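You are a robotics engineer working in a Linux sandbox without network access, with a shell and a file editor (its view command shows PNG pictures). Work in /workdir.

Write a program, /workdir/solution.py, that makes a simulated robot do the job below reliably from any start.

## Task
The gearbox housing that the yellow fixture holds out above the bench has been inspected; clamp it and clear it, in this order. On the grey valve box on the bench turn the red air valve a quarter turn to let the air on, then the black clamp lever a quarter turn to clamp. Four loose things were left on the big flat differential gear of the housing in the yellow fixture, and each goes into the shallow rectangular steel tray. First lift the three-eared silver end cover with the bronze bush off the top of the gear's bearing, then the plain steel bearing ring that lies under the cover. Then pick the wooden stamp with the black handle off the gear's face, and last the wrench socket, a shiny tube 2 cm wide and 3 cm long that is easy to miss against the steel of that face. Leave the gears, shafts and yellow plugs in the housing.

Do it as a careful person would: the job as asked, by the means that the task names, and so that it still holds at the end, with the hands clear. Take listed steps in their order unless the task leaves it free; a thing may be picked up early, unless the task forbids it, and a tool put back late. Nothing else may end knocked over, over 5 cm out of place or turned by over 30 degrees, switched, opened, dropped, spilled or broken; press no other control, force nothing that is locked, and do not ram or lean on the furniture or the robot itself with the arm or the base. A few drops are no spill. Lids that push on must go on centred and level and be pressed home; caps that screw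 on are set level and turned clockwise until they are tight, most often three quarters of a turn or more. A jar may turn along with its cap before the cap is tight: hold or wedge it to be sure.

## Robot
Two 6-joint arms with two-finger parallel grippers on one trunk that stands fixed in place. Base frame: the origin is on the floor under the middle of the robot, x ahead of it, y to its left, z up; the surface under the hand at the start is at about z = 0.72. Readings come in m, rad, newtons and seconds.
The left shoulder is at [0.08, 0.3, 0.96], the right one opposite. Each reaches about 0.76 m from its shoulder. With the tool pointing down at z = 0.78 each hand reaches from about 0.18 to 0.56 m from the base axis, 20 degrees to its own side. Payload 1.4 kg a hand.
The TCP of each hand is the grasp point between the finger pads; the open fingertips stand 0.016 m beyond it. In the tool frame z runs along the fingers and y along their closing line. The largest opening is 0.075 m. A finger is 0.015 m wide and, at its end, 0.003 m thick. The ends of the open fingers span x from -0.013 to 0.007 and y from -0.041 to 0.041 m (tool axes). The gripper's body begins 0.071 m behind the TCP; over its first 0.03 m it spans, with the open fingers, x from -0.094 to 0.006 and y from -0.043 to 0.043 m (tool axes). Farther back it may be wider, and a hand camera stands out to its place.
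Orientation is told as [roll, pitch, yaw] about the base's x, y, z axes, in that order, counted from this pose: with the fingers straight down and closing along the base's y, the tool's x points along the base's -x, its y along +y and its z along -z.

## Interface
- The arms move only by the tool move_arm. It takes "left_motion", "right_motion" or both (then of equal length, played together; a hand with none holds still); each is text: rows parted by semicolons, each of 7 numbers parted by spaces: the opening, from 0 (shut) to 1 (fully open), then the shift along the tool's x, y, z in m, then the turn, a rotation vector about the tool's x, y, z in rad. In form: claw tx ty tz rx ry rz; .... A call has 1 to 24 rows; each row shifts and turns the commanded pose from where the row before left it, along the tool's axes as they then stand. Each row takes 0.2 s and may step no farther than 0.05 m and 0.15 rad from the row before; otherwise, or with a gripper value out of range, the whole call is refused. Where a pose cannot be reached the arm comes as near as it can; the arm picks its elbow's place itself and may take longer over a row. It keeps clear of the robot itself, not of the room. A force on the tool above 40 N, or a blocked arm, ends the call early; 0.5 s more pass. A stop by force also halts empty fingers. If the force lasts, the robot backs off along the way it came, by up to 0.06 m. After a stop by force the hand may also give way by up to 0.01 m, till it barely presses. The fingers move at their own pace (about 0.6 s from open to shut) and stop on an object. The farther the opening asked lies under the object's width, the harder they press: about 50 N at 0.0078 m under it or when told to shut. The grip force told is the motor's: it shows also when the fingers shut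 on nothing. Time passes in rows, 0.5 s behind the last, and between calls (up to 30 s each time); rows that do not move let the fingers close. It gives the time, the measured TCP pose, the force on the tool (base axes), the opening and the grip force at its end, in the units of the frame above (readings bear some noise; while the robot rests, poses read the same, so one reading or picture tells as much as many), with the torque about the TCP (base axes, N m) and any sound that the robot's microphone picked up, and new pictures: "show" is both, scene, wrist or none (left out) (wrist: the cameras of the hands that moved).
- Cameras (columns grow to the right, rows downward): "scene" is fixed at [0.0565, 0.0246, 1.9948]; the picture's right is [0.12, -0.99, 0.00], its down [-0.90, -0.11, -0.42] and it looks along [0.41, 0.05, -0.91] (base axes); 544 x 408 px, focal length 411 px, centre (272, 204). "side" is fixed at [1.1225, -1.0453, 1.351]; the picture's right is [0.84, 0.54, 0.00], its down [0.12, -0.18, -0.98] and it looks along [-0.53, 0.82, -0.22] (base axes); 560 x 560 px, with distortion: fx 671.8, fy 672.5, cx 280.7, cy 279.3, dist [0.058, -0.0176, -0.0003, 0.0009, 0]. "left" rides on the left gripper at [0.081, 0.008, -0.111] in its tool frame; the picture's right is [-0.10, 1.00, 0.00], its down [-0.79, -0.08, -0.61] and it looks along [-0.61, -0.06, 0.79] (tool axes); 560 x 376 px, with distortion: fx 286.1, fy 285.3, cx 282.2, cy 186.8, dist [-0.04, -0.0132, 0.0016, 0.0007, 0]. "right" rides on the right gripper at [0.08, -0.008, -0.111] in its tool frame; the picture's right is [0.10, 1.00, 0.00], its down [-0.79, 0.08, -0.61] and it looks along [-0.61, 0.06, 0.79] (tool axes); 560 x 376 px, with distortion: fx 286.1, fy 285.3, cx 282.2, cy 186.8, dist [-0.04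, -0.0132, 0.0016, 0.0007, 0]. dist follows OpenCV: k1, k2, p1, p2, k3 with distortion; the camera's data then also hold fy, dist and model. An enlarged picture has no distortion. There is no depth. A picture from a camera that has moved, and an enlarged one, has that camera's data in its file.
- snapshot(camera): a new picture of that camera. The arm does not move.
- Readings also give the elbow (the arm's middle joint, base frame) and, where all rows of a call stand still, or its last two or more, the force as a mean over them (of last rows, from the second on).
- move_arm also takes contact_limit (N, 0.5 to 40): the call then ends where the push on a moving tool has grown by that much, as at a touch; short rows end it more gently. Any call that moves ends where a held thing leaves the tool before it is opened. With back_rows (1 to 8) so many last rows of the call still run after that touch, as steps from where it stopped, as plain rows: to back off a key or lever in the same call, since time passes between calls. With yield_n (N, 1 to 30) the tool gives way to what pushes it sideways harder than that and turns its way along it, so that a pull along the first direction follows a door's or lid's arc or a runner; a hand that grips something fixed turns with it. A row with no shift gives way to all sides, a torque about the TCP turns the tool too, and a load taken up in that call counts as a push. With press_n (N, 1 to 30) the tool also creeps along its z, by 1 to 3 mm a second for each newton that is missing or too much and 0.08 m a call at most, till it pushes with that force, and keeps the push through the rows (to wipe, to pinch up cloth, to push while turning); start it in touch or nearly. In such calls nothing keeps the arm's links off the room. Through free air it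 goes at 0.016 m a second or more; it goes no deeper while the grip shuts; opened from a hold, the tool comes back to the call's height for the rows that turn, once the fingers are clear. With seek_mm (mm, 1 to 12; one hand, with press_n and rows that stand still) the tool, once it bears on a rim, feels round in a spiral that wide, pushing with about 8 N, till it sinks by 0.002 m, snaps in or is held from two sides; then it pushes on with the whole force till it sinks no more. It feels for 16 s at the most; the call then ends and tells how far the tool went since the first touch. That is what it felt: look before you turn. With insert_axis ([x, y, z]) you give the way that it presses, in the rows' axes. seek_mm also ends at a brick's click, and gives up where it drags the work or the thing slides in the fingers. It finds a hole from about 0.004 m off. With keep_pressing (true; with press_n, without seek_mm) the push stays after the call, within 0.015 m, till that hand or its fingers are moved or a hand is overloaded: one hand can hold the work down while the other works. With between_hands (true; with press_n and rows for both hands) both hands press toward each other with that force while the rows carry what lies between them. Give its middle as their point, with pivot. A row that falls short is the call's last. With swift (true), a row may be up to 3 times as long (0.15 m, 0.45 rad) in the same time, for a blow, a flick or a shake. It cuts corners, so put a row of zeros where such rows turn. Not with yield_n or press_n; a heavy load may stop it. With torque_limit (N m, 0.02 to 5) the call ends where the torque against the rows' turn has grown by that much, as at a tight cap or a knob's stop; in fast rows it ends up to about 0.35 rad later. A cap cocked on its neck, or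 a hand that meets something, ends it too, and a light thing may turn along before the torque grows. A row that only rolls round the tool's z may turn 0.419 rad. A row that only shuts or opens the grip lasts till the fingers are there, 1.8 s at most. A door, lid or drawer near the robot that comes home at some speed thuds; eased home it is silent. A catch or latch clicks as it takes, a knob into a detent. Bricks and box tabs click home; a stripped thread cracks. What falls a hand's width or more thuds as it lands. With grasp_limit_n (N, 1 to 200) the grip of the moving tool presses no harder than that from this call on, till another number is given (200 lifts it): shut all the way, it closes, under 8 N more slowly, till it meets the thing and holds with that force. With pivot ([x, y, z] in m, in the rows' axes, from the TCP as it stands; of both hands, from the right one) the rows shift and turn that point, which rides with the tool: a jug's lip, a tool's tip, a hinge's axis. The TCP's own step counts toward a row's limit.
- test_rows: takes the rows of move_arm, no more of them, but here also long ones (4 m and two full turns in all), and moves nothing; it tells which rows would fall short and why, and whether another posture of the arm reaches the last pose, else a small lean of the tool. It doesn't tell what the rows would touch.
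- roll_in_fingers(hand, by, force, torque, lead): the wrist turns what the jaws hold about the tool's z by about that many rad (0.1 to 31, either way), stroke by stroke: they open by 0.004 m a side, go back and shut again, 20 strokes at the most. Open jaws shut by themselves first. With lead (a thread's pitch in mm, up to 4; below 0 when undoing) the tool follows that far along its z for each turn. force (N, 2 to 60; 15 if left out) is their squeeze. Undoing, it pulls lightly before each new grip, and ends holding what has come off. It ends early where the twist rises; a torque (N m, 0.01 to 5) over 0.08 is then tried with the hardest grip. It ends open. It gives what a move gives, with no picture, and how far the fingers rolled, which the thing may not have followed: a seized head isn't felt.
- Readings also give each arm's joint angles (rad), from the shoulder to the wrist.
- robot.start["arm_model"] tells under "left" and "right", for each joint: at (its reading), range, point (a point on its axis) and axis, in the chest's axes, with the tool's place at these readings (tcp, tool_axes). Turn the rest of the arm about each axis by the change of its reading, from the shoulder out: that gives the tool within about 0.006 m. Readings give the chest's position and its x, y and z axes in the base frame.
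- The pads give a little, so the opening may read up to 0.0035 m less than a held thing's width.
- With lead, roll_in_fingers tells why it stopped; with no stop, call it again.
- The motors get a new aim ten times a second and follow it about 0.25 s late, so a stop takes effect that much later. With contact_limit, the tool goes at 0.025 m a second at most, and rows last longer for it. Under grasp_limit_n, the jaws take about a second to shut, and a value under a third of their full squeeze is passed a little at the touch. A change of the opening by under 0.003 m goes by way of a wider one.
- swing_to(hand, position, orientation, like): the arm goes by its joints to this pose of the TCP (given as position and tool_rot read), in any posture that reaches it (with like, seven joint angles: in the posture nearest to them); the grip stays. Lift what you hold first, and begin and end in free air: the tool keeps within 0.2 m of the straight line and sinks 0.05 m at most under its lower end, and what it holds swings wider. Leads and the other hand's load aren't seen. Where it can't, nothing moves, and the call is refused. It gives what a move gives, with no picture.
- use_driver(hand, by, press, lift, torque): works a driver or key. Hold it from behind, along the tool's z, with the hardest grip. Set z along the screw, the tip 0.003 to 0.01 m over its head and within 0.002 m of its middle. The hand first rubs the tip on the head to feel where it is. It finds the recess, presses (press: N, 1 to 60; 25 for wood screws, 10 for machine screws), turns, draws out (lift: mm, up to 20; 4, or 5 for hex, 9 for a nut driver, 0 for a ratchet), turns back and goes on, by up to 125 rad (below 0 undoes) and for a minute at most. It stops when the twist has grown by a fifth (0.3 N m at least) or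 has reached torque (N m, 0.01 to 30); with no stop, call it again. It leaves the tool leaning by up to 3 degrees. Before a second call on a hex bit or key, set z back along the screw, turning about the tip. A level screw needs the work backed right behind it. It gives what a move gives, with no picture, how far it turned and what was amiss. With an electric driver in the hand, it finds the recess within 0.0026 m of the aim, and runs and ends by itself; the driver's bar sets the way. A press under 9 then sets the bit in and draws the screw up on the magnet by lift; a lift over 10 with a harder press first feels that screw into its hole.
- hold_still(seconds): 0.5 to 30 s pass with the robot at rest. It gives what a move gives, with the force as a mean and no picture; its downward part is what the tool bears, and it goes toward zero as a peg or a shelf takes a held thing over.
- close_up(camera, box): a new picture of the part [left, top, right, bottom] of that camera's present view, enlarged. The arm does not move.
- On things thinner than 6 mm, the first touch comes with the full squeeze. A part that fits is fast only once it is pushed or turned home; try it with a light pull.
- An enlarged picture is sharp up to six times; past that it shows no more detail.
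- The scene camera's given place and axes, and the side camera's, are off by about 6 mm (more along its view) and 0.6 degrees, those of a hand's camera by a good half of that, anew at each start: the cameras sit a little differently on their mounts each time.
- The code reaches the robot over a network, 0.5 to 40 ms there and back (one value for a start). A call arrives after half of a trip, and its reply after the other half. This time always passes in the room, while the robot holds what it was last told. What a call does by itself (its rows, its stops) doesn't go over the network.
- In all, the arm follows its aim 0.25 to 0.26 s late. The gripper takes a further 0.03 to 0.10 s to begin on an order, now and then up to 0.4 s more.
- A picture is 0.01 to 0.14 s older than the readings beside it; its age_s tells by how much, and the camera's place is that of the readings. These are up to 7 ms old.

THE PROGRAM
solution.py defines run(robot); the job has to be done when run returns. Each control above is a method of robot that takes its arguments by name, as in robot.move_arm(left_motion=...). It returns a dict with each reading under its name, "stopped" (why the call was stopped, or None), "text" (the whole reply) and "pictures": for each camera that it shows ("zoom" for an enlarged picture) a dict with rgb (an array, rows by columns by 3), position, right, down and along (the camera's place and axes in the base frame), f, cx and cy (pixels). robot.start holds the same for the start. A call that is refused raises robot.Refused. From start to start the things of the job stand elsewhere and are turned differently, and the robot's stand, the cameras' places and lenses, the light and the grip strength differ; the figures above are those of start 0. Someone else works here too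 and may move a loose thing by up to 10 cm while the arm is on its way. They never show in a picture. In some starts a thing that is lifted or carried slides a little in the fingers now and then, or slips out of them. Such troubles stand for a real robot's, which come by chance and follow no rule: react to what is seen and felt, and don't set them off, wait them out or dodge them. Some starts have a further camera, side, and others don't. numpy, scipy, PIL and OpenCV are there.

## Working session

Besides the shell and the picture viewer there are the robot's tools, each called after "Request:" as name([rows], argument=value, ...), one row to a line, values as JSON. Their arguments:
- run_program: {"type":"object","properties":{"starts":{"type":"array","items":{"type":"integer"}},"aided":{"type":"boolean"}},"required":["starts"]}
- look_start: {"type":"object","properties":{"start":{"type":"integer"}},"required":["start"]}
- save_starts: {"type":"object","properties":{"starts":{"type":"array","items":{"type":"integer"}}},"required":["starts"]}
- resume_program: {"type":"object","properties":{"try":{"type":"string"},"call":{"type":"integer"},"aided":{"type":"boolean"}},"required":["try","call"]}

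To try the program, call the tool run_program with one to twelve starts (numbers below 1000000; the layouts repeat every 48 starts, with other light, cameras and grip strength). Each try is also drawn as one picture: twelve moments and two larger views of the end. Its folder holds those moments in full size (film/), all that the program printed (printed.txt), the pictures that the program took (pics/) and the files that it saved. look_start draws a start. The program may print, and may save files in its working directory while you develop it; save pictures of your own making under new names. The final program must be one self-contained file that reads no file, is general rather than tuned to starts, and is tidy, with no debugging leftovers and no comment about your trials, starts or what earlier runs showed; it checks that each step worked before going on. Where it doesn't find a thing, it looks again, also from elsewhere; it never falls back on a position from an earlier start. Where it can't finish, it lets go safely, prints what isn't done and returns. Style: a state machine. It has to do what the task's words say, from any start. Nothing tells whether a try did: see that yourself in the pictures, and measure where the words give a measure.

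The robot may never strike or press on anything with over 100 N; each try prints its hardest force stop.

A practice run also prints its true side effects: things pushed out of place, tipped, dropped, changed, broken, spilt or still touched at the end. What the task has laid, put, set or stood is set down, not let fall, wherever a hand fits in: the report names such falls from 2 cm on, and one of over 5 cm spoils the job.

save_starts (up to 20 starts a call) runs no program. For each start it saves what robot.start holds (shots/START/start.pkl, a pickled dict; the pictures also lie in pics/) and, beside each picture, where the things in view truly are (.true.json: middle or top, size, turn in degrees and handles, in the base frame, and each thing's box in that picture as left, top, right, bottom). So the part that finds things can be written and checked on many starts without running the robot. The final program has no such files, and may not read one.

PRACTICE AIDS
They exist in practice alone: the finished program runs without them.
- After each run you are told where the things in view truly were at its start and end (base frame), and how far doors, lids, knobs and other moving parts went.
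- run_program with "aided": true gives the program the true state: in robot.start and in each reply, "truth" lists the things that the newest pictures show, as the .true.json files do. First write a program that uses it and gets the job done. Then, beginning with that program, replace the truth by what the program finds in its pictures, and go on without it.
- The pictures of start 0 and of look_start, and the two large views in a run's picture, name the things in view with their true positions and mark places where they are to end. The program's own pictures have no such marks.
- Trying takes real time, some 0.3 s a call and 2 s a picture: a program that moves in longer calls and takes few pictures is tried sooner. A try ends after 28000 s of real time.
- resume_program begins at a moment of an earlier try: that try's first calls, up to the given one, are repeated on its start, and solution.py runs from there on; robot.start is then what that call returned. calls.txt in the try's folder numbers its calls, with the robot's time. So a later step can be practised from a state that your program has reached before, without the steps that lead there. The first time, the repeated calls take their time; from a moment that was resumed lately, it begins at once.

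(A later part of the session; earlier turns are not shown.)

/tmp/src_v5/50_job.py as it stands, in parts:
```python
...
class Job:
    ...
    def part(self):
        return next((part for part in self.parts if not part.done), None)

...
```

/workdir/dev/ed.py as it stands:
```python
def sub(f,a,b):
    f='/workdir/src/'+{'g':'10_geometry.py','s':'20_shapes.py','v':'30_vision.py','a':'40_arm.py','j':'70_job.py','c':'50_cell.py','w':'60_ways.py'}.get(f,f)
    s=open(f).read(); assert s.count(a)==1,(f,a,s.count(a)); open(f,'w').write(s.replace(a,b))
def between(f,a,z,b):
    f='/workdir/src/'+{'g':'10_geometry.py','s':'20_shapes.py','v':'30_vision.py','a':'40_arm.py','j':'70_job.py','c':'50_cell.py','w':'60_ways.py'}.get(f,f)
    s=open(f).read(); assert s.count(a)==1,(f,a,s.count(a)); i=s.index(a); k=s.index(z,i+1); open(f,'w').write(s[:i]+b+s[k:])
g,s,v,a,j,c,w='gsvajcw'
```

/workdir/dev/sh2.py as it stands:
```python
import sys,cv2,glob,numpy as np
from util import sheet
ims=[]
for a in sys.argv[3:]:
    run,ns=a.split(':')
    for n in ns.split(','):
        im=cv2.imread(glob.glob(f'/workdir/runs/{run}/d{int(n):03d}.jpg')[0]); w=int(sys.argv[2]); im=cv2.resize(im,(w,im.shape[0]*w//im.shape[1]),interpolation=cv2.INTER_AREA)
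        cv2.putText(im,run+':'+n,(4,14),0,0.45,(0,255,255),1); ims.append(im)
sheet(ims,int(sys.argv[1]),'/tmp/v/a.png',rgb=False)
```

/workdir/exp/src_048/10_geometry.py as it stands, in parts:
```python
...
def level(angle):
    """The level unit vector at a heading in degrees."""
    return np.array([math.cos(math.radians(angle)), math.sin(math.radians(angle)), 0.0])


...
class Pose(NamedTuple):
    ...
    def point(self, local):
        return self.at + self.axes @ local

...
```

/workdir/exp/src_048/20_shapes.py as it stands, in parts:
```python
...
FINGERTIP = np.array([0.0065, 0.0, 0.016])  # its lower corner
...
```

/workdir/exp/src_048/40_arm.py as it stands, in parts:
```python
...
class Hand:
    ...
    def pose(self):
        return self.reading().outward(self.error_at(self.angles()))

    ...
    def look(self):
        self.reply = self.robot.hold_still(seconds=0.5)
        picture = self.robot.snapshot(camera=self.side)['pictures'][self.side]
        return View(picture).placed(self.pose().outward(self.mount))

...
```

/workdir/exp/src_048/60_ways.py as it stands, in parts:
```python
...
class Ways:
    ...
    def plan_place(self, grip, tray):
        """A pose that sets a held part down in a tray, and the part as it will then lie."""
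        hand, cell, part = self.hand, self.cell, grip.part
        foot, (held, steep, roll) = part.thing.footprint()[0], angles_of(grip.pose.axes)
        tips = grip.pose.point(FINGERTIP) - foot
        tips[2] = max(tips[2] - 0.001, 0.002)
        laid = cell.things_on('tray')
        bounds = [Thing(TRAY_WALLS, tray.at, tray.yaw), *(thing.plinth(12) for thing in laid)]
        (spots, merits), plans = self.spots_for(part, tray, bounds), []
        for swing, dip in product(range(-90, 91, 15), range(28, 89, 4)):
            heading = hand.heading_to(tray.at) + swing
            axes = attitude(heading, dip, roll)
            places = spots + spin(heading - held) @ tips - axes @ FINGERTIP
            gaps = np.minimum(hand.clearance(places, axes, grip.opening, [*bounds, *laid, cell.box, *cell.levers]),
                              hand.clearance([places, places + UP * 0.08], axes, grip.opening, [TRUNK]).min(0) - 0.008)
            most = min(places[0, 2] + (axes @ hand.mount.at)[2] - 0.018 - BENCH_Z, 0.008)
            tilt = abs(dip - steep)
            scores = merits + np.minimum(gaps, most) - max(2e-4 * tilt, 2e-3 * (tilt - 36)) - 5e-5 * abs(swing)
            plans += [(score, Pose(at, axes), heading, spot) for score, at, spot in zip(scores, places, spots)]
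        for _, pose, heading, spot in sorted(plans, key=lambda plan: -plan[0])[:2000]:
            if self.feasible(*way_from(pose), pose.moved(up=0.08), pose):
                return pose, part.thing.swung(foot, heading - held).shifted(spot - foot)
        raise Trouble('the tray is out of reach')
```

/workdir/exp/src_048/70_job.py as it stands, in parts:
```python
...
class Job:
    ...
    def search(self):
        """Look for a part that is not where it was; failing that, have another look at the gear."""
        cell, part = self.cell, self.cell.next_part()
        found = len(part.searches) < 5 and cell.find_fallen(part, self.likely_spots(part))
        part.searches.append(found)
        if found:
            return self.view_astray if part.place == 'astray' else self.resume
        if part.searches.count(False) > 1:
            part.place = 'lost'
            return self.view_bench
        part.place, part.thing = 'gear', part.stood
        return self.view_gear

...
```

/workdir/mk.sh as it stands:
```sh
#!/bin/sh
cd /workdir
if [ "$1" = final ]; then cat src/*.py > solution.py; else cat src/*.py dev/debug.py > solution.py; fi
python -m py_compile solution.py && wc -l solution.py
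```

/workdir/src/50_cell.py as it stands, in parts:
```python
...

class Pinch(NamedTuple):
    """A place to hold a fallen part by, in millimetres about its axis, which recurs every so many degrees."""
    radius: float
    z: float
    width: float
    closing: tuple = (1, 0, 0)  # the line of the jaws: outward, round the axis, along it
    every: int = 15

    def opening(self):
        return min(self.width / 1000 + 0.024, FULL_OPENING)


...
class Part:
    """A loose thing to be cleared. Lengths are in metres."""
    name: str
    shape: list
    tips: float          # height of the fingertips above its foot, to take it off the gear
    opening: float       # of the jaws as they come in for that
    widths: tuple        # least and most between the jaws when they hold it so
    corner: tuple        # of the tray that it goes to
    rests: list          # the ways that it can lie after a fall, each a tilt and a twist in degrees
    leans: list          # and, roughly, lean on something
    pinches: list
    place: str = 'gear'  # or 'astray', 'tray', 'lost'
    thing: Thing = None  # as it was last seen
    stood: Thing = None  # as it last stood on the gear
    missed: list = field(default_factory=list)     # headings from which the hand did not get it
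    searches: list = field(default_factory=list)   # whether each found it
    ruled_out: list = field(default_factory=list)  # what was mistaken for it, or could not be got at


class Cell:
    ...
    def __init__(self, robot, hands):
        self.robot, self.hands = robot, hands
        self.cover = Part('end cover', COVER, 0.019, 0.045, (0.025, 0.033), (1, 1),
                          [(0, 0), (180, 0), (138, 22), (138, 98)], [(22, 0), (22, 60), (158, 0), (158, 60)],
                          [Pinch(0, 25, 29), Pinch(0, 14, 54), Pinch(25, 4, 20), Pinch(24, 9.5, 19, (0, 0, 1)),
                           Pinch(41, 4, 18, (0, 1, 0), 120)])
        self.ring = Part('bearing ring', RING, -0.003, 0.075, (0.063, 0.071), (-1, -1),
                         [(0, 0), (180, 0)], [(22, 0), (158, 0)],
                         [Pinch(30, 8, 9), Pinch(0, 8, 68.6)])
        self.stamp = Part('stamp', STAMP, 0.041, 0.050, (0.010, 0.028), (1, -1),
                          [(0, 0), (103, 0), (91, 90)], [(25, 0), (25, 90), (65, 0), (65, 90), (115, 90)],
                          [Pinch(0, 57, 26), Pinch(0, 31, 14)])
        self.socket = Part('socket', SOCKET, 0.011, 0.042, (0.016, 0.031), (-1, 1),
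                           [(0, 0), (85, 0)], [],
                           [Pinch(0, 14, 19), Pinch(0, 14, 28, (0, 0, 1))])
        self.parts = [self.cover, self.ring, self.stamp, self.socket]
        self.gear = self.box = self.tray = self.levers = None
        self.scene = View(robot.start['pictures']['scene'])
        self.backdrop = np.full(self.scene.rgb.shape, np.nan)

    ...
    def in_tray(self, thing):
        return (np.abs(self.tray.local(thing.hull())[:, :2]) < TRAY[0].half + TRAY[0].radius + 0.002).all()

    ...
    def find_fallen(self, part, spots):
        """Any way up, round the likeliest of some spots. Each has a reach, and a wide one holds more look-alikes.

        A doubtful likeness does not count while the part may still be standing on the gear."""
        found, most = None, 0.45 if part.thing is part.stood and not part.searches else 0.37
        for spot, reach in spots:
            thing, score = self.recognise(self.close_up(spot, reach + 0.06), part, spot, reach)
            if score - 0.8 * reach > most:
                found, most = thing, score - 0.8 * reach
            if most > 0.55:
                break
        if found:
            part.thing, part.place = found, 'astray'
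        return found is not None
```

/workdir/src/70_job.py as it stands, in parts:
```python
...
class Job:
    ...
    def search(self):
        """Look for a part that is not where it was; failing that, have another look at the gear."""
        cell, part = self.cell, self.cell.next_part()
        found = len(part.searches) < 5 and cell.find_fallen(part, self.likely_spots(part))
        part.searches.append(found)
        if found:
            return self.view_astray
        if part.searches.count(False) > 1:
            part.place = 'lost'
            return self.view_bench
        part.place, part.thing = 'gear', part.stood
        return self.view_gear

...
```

```bash
cd /workdir; grep -h BARE runs/050_*/log.txt | tr '\n' ' '; echo; awk '/STATE lay_down stamp/{f=1} /STATE view_gear socket/{f=0} f' runs/050_start3000/log.txt | cut -c1-190; echo; awk '/STATE lay_down socket/{f=1} f' runs/050_start3001/log.txt | cut -c1-190
```

```text
[399.0]   BARE 0.55 [383.7]   BARE 0.98 [396.3]   BARE 0.61 [404.3]   BARE 0.51 [416.8]   BARE 0.57 [412.5]   BARE 0.44 [412.0]   BARE 0.41 [447.6]   BARE 0.48 
[313.9] STATE lay_down stamp real 469
[313.9]   plan_place [261.4  -3.7 778. ] [-93.8  32.   -0. ] gap 12.2 local [-48.  48.   4.]
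[326.8]   move [312.7  33.8 880. ] dip 52 miss [ 4.1 -5.2 -1.3] lag [-1.  -3.1 -0.1] w 22.6 elbow 2.292
[326.8]     TRUTH inspection stamp [322.  53. 859.] -100.0 tilt 32 [0.816, 0.902]
[326.8]   register tray 49 e 0.40 off [-18.8  -4.    0.1] [1.2 1.8 0.7] change [-0.2 -1.4 -0.8] [-1.1  0.3 -0. ] q [ 0.1  0.2  0.4  1.2 -1.  -0.6] [-11.2  -6.7   6.3]
[326.8]   seek steel drip tray [] at [325.6  18.8 720. ] yaw 64 moved [-0.2  0.1  0. ] e 0.56 t 0.00
[332.7]   move [261.4  -3.7 858. ] dip 32 miss [ 3.   2.1 -0. ] lag [ 2.  -0.5  0.5] w 22.6 elbow 2.464
[334.0]   move [261.4  -3.7 838. ] dip 32 miss [-1.2  1.8 -2.7] lag [ 0.8  1.3 -2.2] w 22.6 elbow 2.485
[335.6]   move [261.4  -3.7 811.8] dip 32 miss [-1.1 -1.   0.9] lag [-0.3  0.3 -1.3] w 22.6 elbow 2.517
[337.2]   move [261.4  -3.7 783.8] dip 32 miss [-3.1  4.4 -8.1] lag [-3.3  4.6 -9.6] w 22.6 elbow 2.524
[338.9]   move [261.4  -3.7 772. ] dip 32 miss [ -5.2   8.8 -14.3] lag [ -5.1   8.7 -14.6] w 23.5 elbow 2.513
[340.2]   jaws 0.6666666666666667 0.0495 F [0.2 0.6 2. ]
[342.3]   move [262.6  13.2 820.6] dip 32 miss [0.6 0.9 3.2] lag [0.5 1.  3.2] w 49.5 elbow 2.536
[343.4]   move [262.8  16.2 858. ] dip 32 miss [ 1.9 -1.   1.9] lag [2.4 0.  5.2] w 49.5 elbow 2.506
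[343.4] STATE check_laid stamp real 502
[346.8]   move [260.  94. 880.] dip 88 miss [-1.8 -2.  -6.2] lag [ 0.6 -2.2 -1.1] w 49.5 elbow 1.927
[346.8]     TRUTH bearing outer ring [326.  57. 732.] -99.0 tilt 0 [0.724, 0.74]
[346.8]     TRUTH inspection stamp [290.   0. 765.] -144.0 tilt 19 [0.724, 0.806]
[346.8]   register tray 50 e 0.41 off [-19.7  -5.    4.8] [1.2 1.6 0.8] change [-0.6 -1.1  0.5] [-0.1 -0.1  0.1] q [ 0.2  0.2  0.3  1.2 -1.  -0.6] [-12.1  -7.5   6.4]
[346.8]   seek steel drip tray [] at [326.2  18.7 720. ] yaw 64 moved [ 0.3 -0.   0. ] e 0.63 t 0.00
[346.8]   seek inspection stamp [51] at [273.1 -12.3 724. ] yaw -152 moved [11.6 -9.4  0. ] e 0.38 t 0.52

[383.7] STATE lay_down socket real 537
[383.7]   plan_place [336.2 -22.3 749.8] [-42.3  44.    0. ] gap 12.6 local [-54. -56.   4.]
[397.4]   move [336.2 -22.3 829.8] dip 44 miss [ 4.7 -3.4 -0.8] lag [ 1.5 -3.9 -0.8] w 21.7 elbow 2.267
[397.4]     TRUTH socket [338. -23. 819.] -131.0 tilt 17 [0.802, 0.836]
[397.4]   register tray 58 e 0.49 off [-9.8 16.6 -6.1] [-0.4  3.8 -4.1] change [ 1.1 -2.6 -1.3] [ 0.8 -0.  -0.4] q [ 0.1 -0.3  0.3  3.8  0.2  4.6] [1.6 8.  3.6]
[397.4]   seek steel drip tray [] at [407.5   2.  720. ] yaw -30 moved [-0.6  0.3  0. ] e 0.59 t 0.00
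[400.8]   move [336.2 -22.3 809.8] dip 44 miss [ 2.4 -1.2  1.8] lag [ 3.8 -4.9  1. ] w 21.7 elbow 2.264
[402.4]   move [336.2 -22.3 780.7] dip 44 miss [-3.   3.  -2.9] lag [ 0.9 -1.9 -1.9] w 21.7 elbow 2.265
[404.1]   move [336.2 -22.3 752.7] dip 44 miss [-0.6  1.6 -1.1] lag [ 0.3 -0.4 -3.1] w 21.7 elbow 2.281
[405.1]   move [336.2 -22.3 743.8] dip 44 miss [-0.8  2.1 -7. ] lag [-0.7  2.  -7.2] w 22.8 elbow 2.283
[406.7]   jaws 0.56 0.0415 F [-0.3  1.1  3.4]
[409.1]   move [325.6 -12.7 795.7] dip 44 miss [-0.5 -1.8  3.4] lag [-0.5 -1.8  3.5] w 41.5 elbow 2.337
[410.3]   move [321.4  -8.9 829.8] dip 44 miss [ 1.3 -1.4  1.5] lag [ 0.8 -3.   5.1] w 41.5 elbow 2.334
[410.3] STATE check_laid socket real 572
[412.6]   move [334.1  68.9 880. ] dip 82 miss [ 1.4  2.5 -7.4] lag [ 2.3 -0.5 -2.6] w 41.5 elbow 1.681
[412.6]     TRUTH socket [337. -22. 738.] -132.0 tilt 0 [0.724, 0.752]
[412.6]   register tray 59 e 0.43 off [-14.9  18.1   4.3] [-0.2  4.3 -4.3] change [-0.8  1.   0.6] [-0.2  0.4  0.2] q [ 0.2 -0.3  0.3  4.3  0.5  4.5] [2.  7.7 3.8]
[412.6]   seek steel drip tray [] at [407.9   1.7 720. ] yaw -30 moved [-0.2  0.1  0. ] e 0.56 t 0.00
[412.6]   seek socket [60] at [302.6 -19.6 724. ] yaw -71 moved [-30.6   0.    0. ] e 0.25 t 0.00
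[412.6] STATE search socket real 578
[418.8]   move [ 438.2  270.7 1270. ] dip 30 miss [-1.6  0.7 -1.1] lag [ 0.7  0.1 -3.5] w 41.5 elbow 0.778
[418.8]   seek steel drip tray [] at [407.1   4.  720. ] yaw -30 moved [-1.   2.3  0. ] e 0.74 t 0.00
[418.8]   seek steel drip tray [61] at [408.1   1.7 720. ] yaw -30 moved [ 1.  -2.3  0. ] e 0.62 t 0.00
[418.8]   changes 62 1
[418.8]   recognise socket 63 spot [328.8 -16.1 720. ] foot [320.4 -15.1 719.9] tilt 1 e 0.56
[423.1]   move [ 375.6   95.5 1270. ] dip 30 miss [ 1.2 -2.4  2.2] lag [ 1.9 -2.3 -1.2] w 41.5 elbow 0.82
[423.1]   seek steel drip tray [] at [407.1   3.7 720. ] yaw -30 moved [-1.  2.  0.] e 0.74 t 0.00
[423.1]   seek steel drip tray [64] at [408.1   1.7 720. ] yaw -30 moved [ 1.1 -2.1  0. ] e 0.62 t 0.00
[423.1]   changes 65 1
[423.1]   recognise socket 66 spot [328.8 -16.1 720. ] foot [320.3 -15.1 719.8] tilt 1 e 0.56
[427.3]   move [ 261.5  -10.2 1270. ] dip 30 miss [-2.1  0.4 -0.6] lag [-0.3 -1.9 -1.9] w 41.5 elbow 0.813
[427.3]   seek steel drip tray [] at [407.3   3.8 720. ] yaw -30 moved [-0.8  2.1  0. ] e 0.74 t 0.00
[427.3]   seek steel drip tray [67] at [408.1   1.7 720. ] yaw -30 moved [ 0.8 -2.1  0. ] e 0.63 t 0.00
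[427.3]   changes 68 1
[427.3]   recognise socket 69 spot [328.8 -16.1 720. ] foot [320.3 -15.1 719.9] tilt 1 e 0.55
[427.3]   recognise socket 70 spot [302.6 -19.6 720. ] foot [320.4 -15.1 719.8] tilt 1 e 0.53
[427.3] STATE view_astray socket real 617
[438.3]   move [334.1  69.  880. ] dip 82 miss [ 0.6 -0.8 -1. ] lag [ 0.4 -2.7 -3. ] w 74.5 elbow 1.689
[438.3]   register tray 71 e 0.54 off [-14.3  19.8   4.7] [-0.5  4.1 -4.2] change [0.6 1.8 0.3] [-0.3 -0.2  0.1] q [ 0.2 -0.4  0.3  4.2  0.8  4.4] [1.3 8.9 3.6]
[438.3]   seek steel drip tray [] at [407.8   1.7 720. ] yaw -30 moved [-0.3  0.   0. ] e 0.53 t 0.00
[442.0]   move [283.9  32.6 879.8] dip 70 miss [-0.5 -0.3  5.1] lag [-0.2 -3.   2.3] w 74.5 elbow 1.962
[442.0]   recognise socket 72 spot [320.3 -15.1 720. ] foot [327.7 -17.1 719.6] tilt 2 e 0.32
[442.0]   seek socket [73] at [330.9 -21.5 714.6] yaw 149 moved [ 2.7 -4.3 -5.4] e 0.32 t 0.00
[442.0] TROUBLE the socket is not where it was
[442.0] STATE recover socket real 632
[442.0] STATE search socket real 632
[450.1]   move [ 438.2  270.7 1270. ] dip 30 miss [ 0.4  3.5 -6.1] lag [ 1.2  0.9 -3.5] w 74.5 elbow 0.775
[450.1]   seek steel drip tray [] at [407.2   3.7 720. ] yaw -30 moved [-0.9  2.   0. ] e 0.74 t 0.00
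[450.1]   seek steel drip tray [74] at [408.    1.7 720. ] yaw -30 moved [ 0.8 -2.   0. ] e 0.62 t 0.00
[450.1]   changes 75 1
[450.1]   recognise socket 76 spot [331.2  -0.5 720. ] foot [320.4 -15.  719.8] tilt 1 e 0.60
[450.1] STATE view_astray socket real 641
[457.1]   move [334.1  69.  880. ] dip 82 miss [-1.4 -3.7  1.3] lag [-0.4 -3.  -2.2] w 74.5 elbow 1.689
[457.1]   register tray 77 e 0.53 off [-14.6  19.5   4.8] [-0.7  4.2 -4.3] change [-0.1 -0.1  0. ] [-0.1  0.   0. ] q [ 0.2 -0.4  0.3  4.2  0.9  4.4] [1.3 8.6 3.6]
[457.1]   seek steel drip tray [] at [408.    1.8 720. ] yaw -30 moved [-0.1  0.1  0. ] e 0.53 t 0.00
[460.7]   move [284.   32.7 879.8] dip 70 miss [-0.3 -0.1  5.4] lag [-0.7 -2.9  3.6] w 74.5 elbow 1.965
[460.7]   recognise socket 78 spot [320.4 -15.  720. ] foot [321.7 -39.5 720. ] tilt 84 e 0.32
[460.7]   seek socket [79] at [309.  -28.2 733.6] yaw -35 moved [-1.4  3.   4.1] e 0.36 t 0.00
[460.7] STATE withdraw  real 657
[467.2]   move [408.3 273.1 990. ] dip 55 miss [ 2.2  2.9 -5.9] lag [ 1.6  0.  -2.1] w 74.5 elbow 1.948
[467.2] END real 659
```

```bash
cd /workdir/dev; python sh2.py 2 800 050_start3000:51,49 050_start3001:60,72; ls ../runs/050_start3000/film
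```

```text
00_0s.png
01_24s.png
02_47s.png
03_81s.png
04_94s.png
05_114s.png
06_149s.png
07_177s.png
08_230s.png
09_314s.png
10_377s.png
11_438s.png
```

View /tmp/v/a.png

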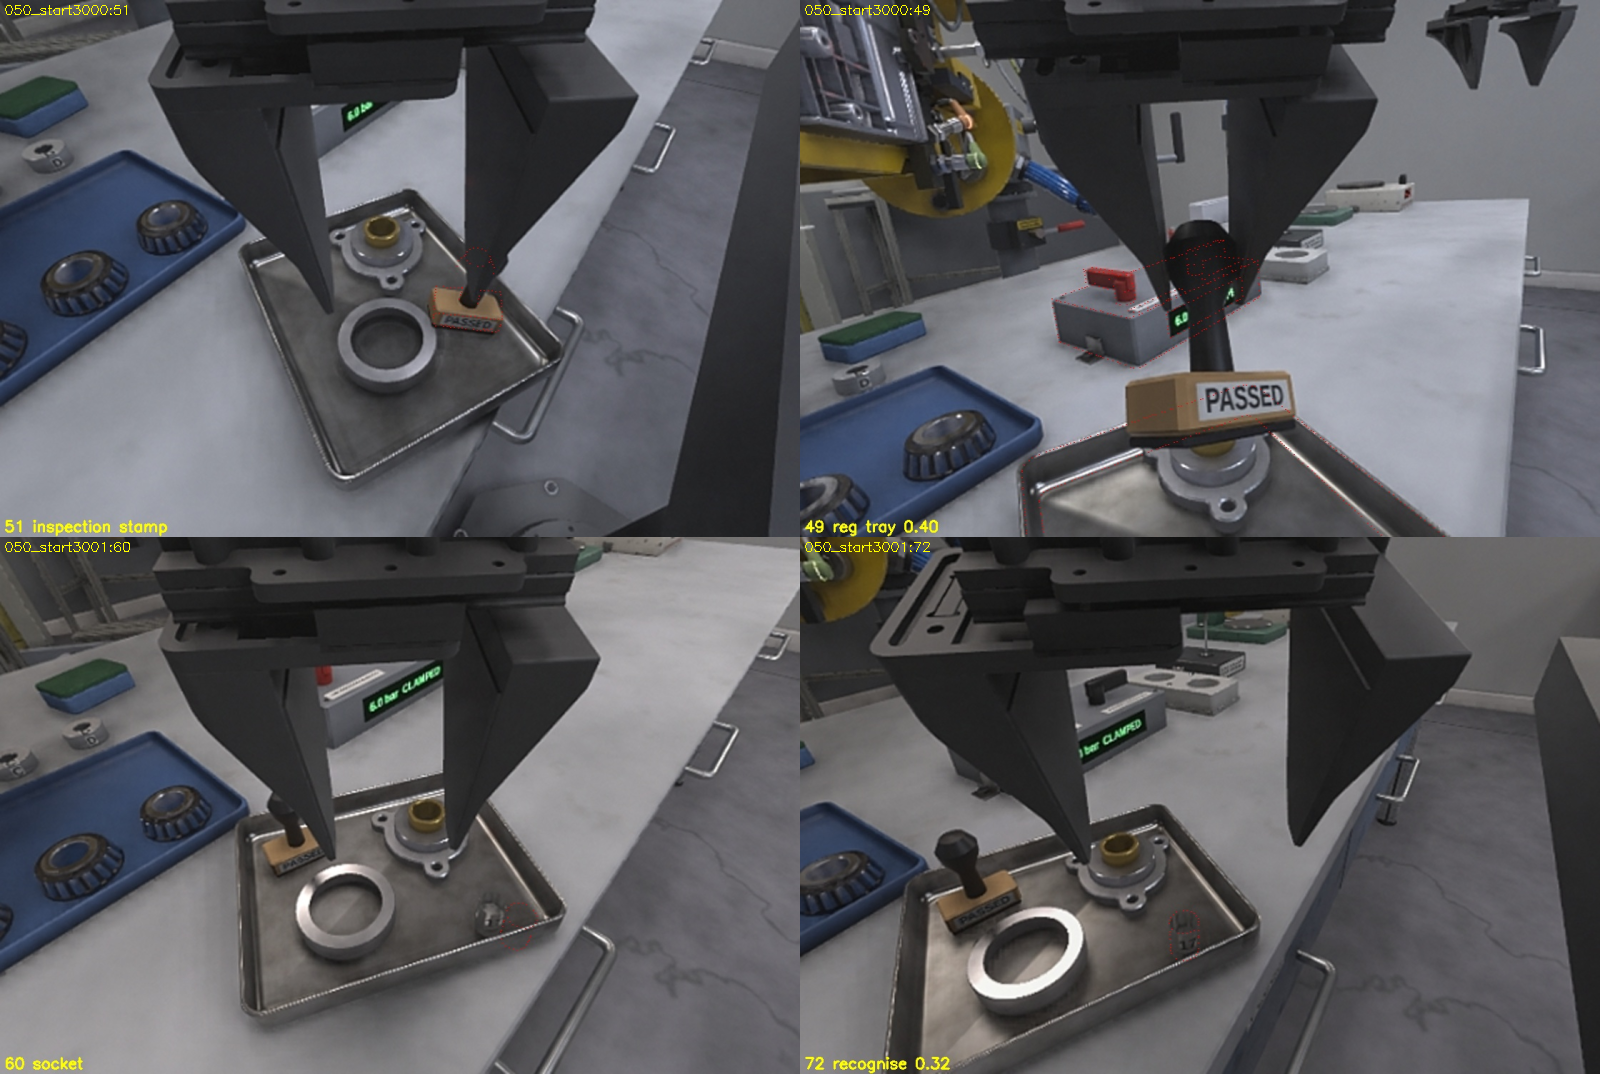

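```bash
cd /workdir/dev; export PYTHONPATH=.:$PYTHONPATH; python - <<'EOF'
from ed import *
sub('c', '''        A doubtful likeness does not count while the part may still be standing on the gear."""
        found, most = None, 0.45 if part.thing is part.stood and not part.searches else 0.37
''', '''        A doubtful likeness does not count while the part may still stand on the gear, and calls for a nearer look."""
        found, most = None, SURE if part.thing is part.stood and not part.searches else 0.37
''')
sub('c', '''            part.thing, part.place = found, 'astray'
''', '''            part.thing, part.place = found, 'tray' if most > SURE and self.in_tray(found) else 'astray'
''')
sub('c', '''class Pinch(NamedTuple):''', '''SURE = 0.45  # the likeness from which a fallen part is taken to be itself


class Pinch(NamedTuple):''')
sub('j', '''            return self.view_astray
        if part.searches''', '''            return self.view_astray if part.place == 'astray' else self.resume
        if part.searches''')
EOF
cat r5.py; python r5.py 046 047 048 050 | tail -130
```

```text
import glob,re,sys,numpy as np
num=lambda s:[float(x) for x in re.findall(r'-?\d+\.?\d*',s)]
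for f in sorted(sum((glob.glob('../runs/%s_start*/log.txt'%r) for r in sys.argv[1:]),[])):
    L=open(f).read().split('\n'); out=[]
    for i,l in enumerate(L):
        if 'STATE check_laid' in l:
            mv=[m for m in L[i-12:i] if ' move ' in m][-4:]
            ms=[num(m.split('miss')[1].split('lag')[0]) for m in mv]
            st=any('STOP' in m for m in L[i-6:i])
            out.append('%s edge%4.0f down%4.0f off%4.0f%s'%(l.split()[-3][:3],ms[0][2],ms[1][2],ms[2][2],'*' if st else ' '))
    tr=[num(l.split('tray')[1])[:2] for l in L if 'TRUTH steel' in l]
    print('%-13s'%f.split('/')[2],' | '.join(out),'tray',np.subtract(tr[-1],tr[0]) if tr else '')
046_start21   cov edge   2 down  -9 off   3  | rin edge  -0 down  -4 off   4  | sta edge  -0 down -11 off   3  | soc edge  -4 down -13 off  10  tray [0. 0.]
046_start23   cov edge  -2 down -18 off  23* | rin edge   3 down  -5 off  19  | sta edge  -4 down  -5 off  21  | soc edge  -8 down -20 off  20  tray [-6.  6.]
046_start24   cov edge  -1 down -16 off   3  | rin edge  -0 down  -7 off   1  | sta edge  -3 down -14 off   4  | soc edge  -1 down  -9 off   5  tray [0. 0.]
046_start25   cov edge  -0 down -12 off   3  | rin edge   2 down  -6 off   2  | sta edge  -3 down -15 off   3  | soc edge   2 down  -6 off   4  tray [0. 0.]
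046_start26   cov edge   0 down -10 off   4  | sta edge  -4 down -14 off   2  | soc edge  -4 down -12 off   5  tray [0. 0.]
046_start27   cov edge   1 down -17 off   7  | rin edge   0 down   2 off   6* | sta edge  -3 down -13 off   4  | soc edge  -1 down  -9 off  10  tray [0. 0.]
046_start29   cov edge   2 down -15 off   3  | rin edge   1 down  -1 off   3* | sta edge  -1 down -10 off   3  | soc edge  -4 down -11 off   5  tray [0. 0.]
046_start31   cov edge  -0 down -13 off   6  | rin edge  -3 down  -8 off   4  | sta edge  -0 down -11 off   4  | soc edge  -4 down -11 off   9  tray [0. 0.]
047_start10   cov edge  -3 down -13 off   8  | rin edge  -2 down  -4 off   6  | sta edge  -4 down  -9 off   3  | soc edge  -1 down -11 off   8  tray [0. 0.]
047_start259  cov edge  -1 down  -6 off   1  | rin edge  -1 down  -2 off   3  | sta edge  -1 down  -8 off   5  | soc edge  -2 down  -7 off   4  tray [1. 2.]
047_start26   cov edge   0 down -18 off   4  | rin edge  -2 down  -5 off   4  | sta edge  -3 down -13 off   3  | soc edge  -2 down -11 off   5  tray [0. 0.]
047_start32   cov edge   2 down -18 off   7  | rin edge  -1 down  -5 off   4  | sta edge   3 down  -5 off   4  | soc edge  -3 down -11 off   7  tray [0. 0.]
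047_start37   cov edge   0 down  -9 off   2  | rin edge   1 down  -7 off   6  | sta edge  -1 down -10 off   7  | soc edge  -0 down  -5 off   3  tray [0. 0.]
047_start52   cov edge   1 down -11 off   6  | rin edge  -5 down  -5 off   4  | sta edge   3 down -12 off   8  | soc edge  -2 down -10 off   6  tray [0. 0.]
048_start38   cov edge  -1 down -20 off   6  | rin edge  -1 down  -6 off   4  | sta edge   1 down  -9 off   4  | soc edge  -1 down  -8 off   4  tray [0. 0.]
048_start39   cov edge   0 down -10 off   4  | rin edge   2 down  -7 off   3  | sta edge  -1 down -13 off   4  | soc edge  -2 down  -6 off   3  tray [-58.  51.]
048_start41   cov edge  -5 down -17 off   3  | rin edge  -2 down  -4 off   2  | sta edge   2 down  -8 off   2  | soc edge   2 down  -7 off   5  tray [0. 0.]
048_start42   cov edge   2 down -18 off  24* | rin edge   0 down  -4 off  21  | sta edge  -1 down -10 off  20  | soc edge  -0 down  -6 off  32* tray [-3.  3.]
048_start43   cov edge  -0 down -15 off   2  | rin edge  -1 down  -6 off   1  | sta edge  -3 down -12 off   4  | soc edge   0 down  -8 off   3  tray [0. 0.]
048_start44   cov edge  -1 down -16 off   5  | rin edge  -1 down  -5 off   5  | sta edge  -4 down -14 off   5  | soc edge  -5 down -14 off   6  tray [0. 0.]
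048_start46   cov edge   2 down -13 off   2  | rin edge  -3 down  -5 off   0  | sta edge  -1 down -11 off   2  | soc edge   2 down  -6 off   1  tray [0. 0.]
048_start47   cov edge   3 down -16 off   6  | rin edge  -4 down   0 off   4* | sta edge  -0 down -10 off   3  | soc edge  -2 down -11 off   6  tray [0. 0.]
050_start3000 cov edge   1 down -13 off   3  | rin edge  -3 down  -9 off   2  | sta edge  -8 down -14 off   3  | soc edge   1 down  -7 off   3  tray [0. 0.]
050_start3001 cov edge   0 down -11 off   3  | rin edge  -0 down  -0 off   2* | sta edge  -6 down -15 off   3  | soc edge  -1 down  -7 off   3  tray [0. 0.]
050_start3002 cov edge  -4 down -21 off   5  | rin edge  -0 down  -6 off   2  | sta edge  -6 down -15 off   2  | soc edge   1 down  -7 off   8  tray [0. 0.]
050_start3003 cov edge  -3 down -16 off   5  | rin edge  -3 down  -2 off   6* | sta edge  -3 down -14 off   5  | soc edge  -4 down -10 off  10  tray [0. 0.]
050_start3004 cov edge  -3 down -11 off   4  | rin edge   0 down  -6 off   3  | sta edge   1 down  -8 off   3  | soc edge  -0 down  -9 off   6  tray [0. 0.]
050_start3005 cov edge  -0 down  -9 off   4  | rin edge   0 down  -6 off   3  | sta edge  -0 down -10 off   2  | soc edge  -0 down -10 off   4  tray [0. 0.]
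050_start3006 cov edge   3 down -15 off   7  | rin edge   1 down  -5 off   4  | sta edge  -2 down  -8 off   4  | soc edge   0 down  -7 off   5  tray [0. 0.]
050_start3007 cov edge  -5 down -12 off   5  | rin edge  -1 down  -4 off   3  | sta edge  -2 down  -8 off   3  | soc edge  -3 down -11 off   6  tray [0. 0.]
```

```bash
cd /workdir/dev; cat > r8.py <<'EOF'
import glob,re,sys,numpy as np
num=lambda s:[float(x) for x in re.findall(r'-?\d+\.?\d*',s)]
N={'end cover':'bearing end cover','bearing ring':'bearing outer ring','stamp':'inspection stamp','socket':'socket'}
E={k:[] for k in N}
for f in sorted(sum((glob.glob('../runs/%s_start*/log.txt'%r) for r in sys.argv[1:]),[])):
    L=open(f).read().split('\n'); out=[]; T={}; plan=None; wide=0
    for i,l in enumerate(L):
        m=re.search(r'TRUTH ([a-z ]+?) \[(.*?)\] (\S+) tilt (\S+)',l)
        if m and m[3]!='None': T[m[1]]=(np.array(num(m[2])),float(m[3]),float(m[4]))
        if 'STATE lay_down' in l: part=l.split('lay_down ')[1].split(' real')[0]; regs=[]
        if 'plan_place' in l: v=num(l.split('plan_place')[1]); plan=np.array(v[-3:-1]); ang=v[3:6]; regs=[]
        if plan is not None and 'register tray' in l: regs.append(num(L[max(k for k in range(i) if ' move ' in L[k])].split('move')[1])[:2]==[round(x,1) for x in v[:2]])
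        if plan is not None and ('STATE view_gear' in l or 'STATE withdraw' in l or 'STATE search' in l):
            if N[part] in T and 'steel drip tray' in T:
                c,y,t=T[N[part]]; tc,ty,_=T['steel drip tray']; a=np.radians(ty); R=np.array([[np.cos(a),np.sin(a)],[-np.sin(a),np.cos(a)]])
                loc=R@(c-tc)[:2]; cands=[loc,-loc,loc[::-1]*[1,-1],loc[::-1]*[-1,1]]; k=int(np.argmin([np.linalg.norm(q-plan) for q in cands])); loc=cands[k]
                w=[1,-1,1,-1][k]*(loc-plan); w=R.T@(w if k<2 else (w*[1,-1])[::-1]); h=np.radians(ang[0]); e=np.array([[np.cos(h),np.sin(h)],[-np.sin(h),np.cos(h)]])@w
                out.append('%s %4.0f %4.0f t%2.0f%s'%(part.split()[-1][:3],*e,t,' ' if any(regs) else 'W'))
                if t<8: E[part].append(np.r_[e,any(regs)])
            plan=None
    print('%-13s'%f.split('/')[2],' | '.join(out))
for k,e in E.items():
    e=np.array(e); print(k,len(e),e[:,:2].mean(0).round(1),e[:,:2].std(0).round(1))
EOF
python r8.py 046 047 048 050
```

```text
046_start21   cov    7    3 t 0  | rin    8    2 t 0  | sta  -13   -2 t 0W | soc    2   -5 t 0 
046_start23   cov   17   -2 t 0  | rin    5    4 t 0  | sta   -5    6 t 0W | soc   -8   17 t90W
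046_start24   cov    7    1 t 0  | rin   11   -0 t 0  | sta   -6    2 t 0W | soc    8    1 t 0 
046_start25   cov   12   -3 t 0  | rin   10   -4 t 0  | sta   -5   -3 t 0W | soc   -3   -1 t 0 
046_start26   cov   13    3 t 0  | sta   -4   -1 t 0W | soc    9    4 t 0 
046_start27   cov    8   -3 t 0  | rin    4   -1 t 0  | sta   -7   -5 t 0W | soc    0    2 t 0 
046_start29   cov    2    4 t 0  | rin   11   -0 t 0  | sta   -7    1 t 0W | soc   -1    2 t 0W
046_start31   cov   23   -2 t 0  | rin   17   -2 t 0  | sta   -3    1 t 0W | soc    2    8 t 0 
047_start10   cov    9   -5 t 0  | rin    3    3 t 0  | sta   -5   -3 t 0  | soc   -3   -6 t 0 
047_start259  cov    5    4 t 0  | rin   12   -1 t 0  | sta    3    1 t 0W | soc   13   -0 t 0 
047_start26   cov    9    0 t 0  | rin    3   -1 t 0  | sta   -6    3 t 0W | soc    2    3 t 0 
047_start32   cov    1    1 t 0  | rin   14   -4 t 0  | sta   -8   -1 t 0  | soc   -3   -0 t 0W
047_start37   cov    3   -7 t 0W | rin    7   -6 t 0  | sta   -5   -4 t 0W | soc   -6    1 t 0 
047_start52   cov   12   -2 t 0W | rin   10   -3 t 0  | sta  -15   -2 t 0W | soc    2   -4 t 0 
048_start38   cov   11   -8 t 0W | rin   13   -0 t 0  | sta   -2   -2 t 0W | soc   26  -13 t90 
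048_start39   cov    0    6 t 0W | rin    7    0 t 0  | sta   -9    2 t 0W | soc   -4    3 t 0 
048_start41   cov    8    1 t 0  | rin    4   -1 t 0  | sta   -8   -2 t 0W | soc   -5    2 t 0W
048_start42   cov   11    4 t 0  | rin    9    1 t 0  | sta  -11   -1 t 0W | soc   -5   -4 t 0 
048_start43   cov    7   -2 t 0  | rin   13   -4 t 0  | sta   -3    5 t 0W | soc   27   -9 t90 
048_start44   cov    7   -3 t 0  | rin   11   -4 t 0  | sta    2   -3 t 0W | soc   33   60 t29W
048_start46   cov    5   -0 t 0W | rin   12   -2 t 0  | sta   -2   -0 t 0W | soc    6   11 t90 
048_start47   cov    8   -4 t 0  | rin    8   -3 t 0  | sta   -3   -7 t 0W | soc    2   -5 t 0W
050_start3000 cov   19   -2 t 0  | rin   20   -4 t 0  | sta    7    8 t19W | soc    0    5 t 0 
050_start3001 cov   12   -3 t 0W | rin    7   -4 t 0  | sta    0    3 t 0W | soc  -10   -3 t 0 
050_start3002 cov    6   -2 t 0  | rin    8   -3 t 0  | sta   -3   -1 t 0W | soc   -8    1 t 0 
050_start3003 cov    4    3 t 0  | rin    9    1 t 0  | sta   -4    6 t 0W | soc    4    8 t 0 
050_start3004 cov    3   -4 t 0  | rin    1   -1 t 0  | sta   -6   -2 t 0W | soc   -9   -1 t 0W
050_start3005 cov   14    2 t 0  | rin    7   -2 t 0  | sta   -5   -2 t 0W | soc   25  -11 t90 
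050_start3006 cov    4   -0 t 0  | rin    8   -4 t 0  | sta   -6   -2 t 0W | soc   14  -10 t90 
050_start3007 cov   14   -4 t 0  | rin    8   -5 t 0  | sta  -10   -2 t 0W | soc    6   -3 t 0 
end cover 30 [ 8.8 -0.8] [5.3 3.4]
bearing ring 29 [ 9.  -1.7] [4.2 2.4]
stamp 29 [-5.4 -0.5] [3.9 3.1]
socket 23 [-0.2  0.4] [5.7 3.8]
```

```bash
cd /workdir/dev; python - <<'EOF'
s=open('r8.py').read()
s=s.replace("        if 'plan_place' in l:","        if 'plan_grip' in l: gd=float(l.split('dip')[1].split()[0]); \n        if 'plan_place' in l:")
s=s.replace("np.r_[e,any(regs)]","np.r_[e,any(regs),ang[1]-gd,gd]")
s=s.replace("    print('%-13s'%f.split('/')[2],' | '.join(out))\n","    if len(sys.argv)<3: print('%-13s'%f.split('/')[2],' | '.join(out))\n")
s+="""    for t in sorted(set(e[:,3]//4*4)): q=e[e[:,3]//4*4==t]; print('   tilt',t,len(q),q[:,0].mean().round(1),q[:,0].std().round(1))
"""
open('r8.py','w').write(s)
EOF
python r8.py 044 045 046 047 048 050
```

```text
end cover 34 [ 7.9 -1.8] [5.7 4.3]
   tilt 12.0 2 1.5 1.4
   tilt 16.0 5 6.8 4.1
   tilt 20.0 6 8.1 4.8
   tilt 24.0 11 10.1 4.2
   tilt 28.0 3 13.5 6.9
   tilt 32.0 2 10.4 3.9
   tilt 36.0 1 4.6 0.0
   tilt 64.0 1 1.6 0.0
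   tilt 68.0 2 4.6 3.8
   tilt 76.0 1 -4.6 0.0
bearing ring 32 [ 8.5 -1.8] [4.2 2.5]
   tilt 12.0 1 6.6 0.0
   tilt 16.0 1 6.7 0.0
   tilt 20.0 1 12.4 0.0
   tilt 24.0 8 8.2 5.0
   tilt 28.0 8 6.6 3.1
   tilt 32.0 5 9.9 1.7
   tilt 36.0 6 11.7 4.6
   tilt 40.0 1 4.4 0.0
   tilt 60.0 1 4.0 0.0
stamp 31 [-5.4 -0.7] [3.9 3.1]
   tilt 8.0 25 -5.2 3.3
   tilt 12.0 5 -4.1 4.1
   tilt 16.0 1 -15.5 0.0
socket 24 [-0.2  0.2] [5.6 3.8]
   tilt 4.0 2 2.2 1.6
   tilt 8.0 3 -0.6 2.0
   tilt 12.0 1 5.7 0.0
   tilt 16.0 11 -0.7 5.9
   tilt 20.0 5 -3.1 4.0
   tilt 24.0 2 5.1 7.7
```

```bash
cd /workdir/dev; export PYTHONPATH=.:$PYTHONPATH; python - <<'EOF'
from ed import *
sub('c', '''    corner: tuple        # of the tray that it goes to
''', '''    corner: tuple        # of the tray that it goes to
    runs_on: float       # ahead of the fingers, as it swings flat there
''')
sub('c', "(0.025, 0.033), (1, 1),\n", "(0.025, 0.033), (1, 1), 0.008,\n")
sub('c', "(0.063, 0.071), (-1, -1),\n", "(0.063, 0.071), (-1, -1), 0.007,\n")
sub('c', "(0.010, 0.028), (1, -1),\n", "(0.010, 0.028), (1, -1), -0.004,\n")
sub('c', "(0.016, 0.031), (-1, 1),\n", "(0.016, 0.031), (-1, 1), 0.0,\n")
sub('w', '''        tips = grip.pose.point(FINGERTIP) - foot
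''', '''        tips = grip.pose.point(FINGERTIP) - foot - level(held) * part.runs_on * (part.thing is part.stood)
''')
EOF
cd ..; ./mk.sh; awk 'length>120' src/*.py
```

```text
1777 solution.py
```

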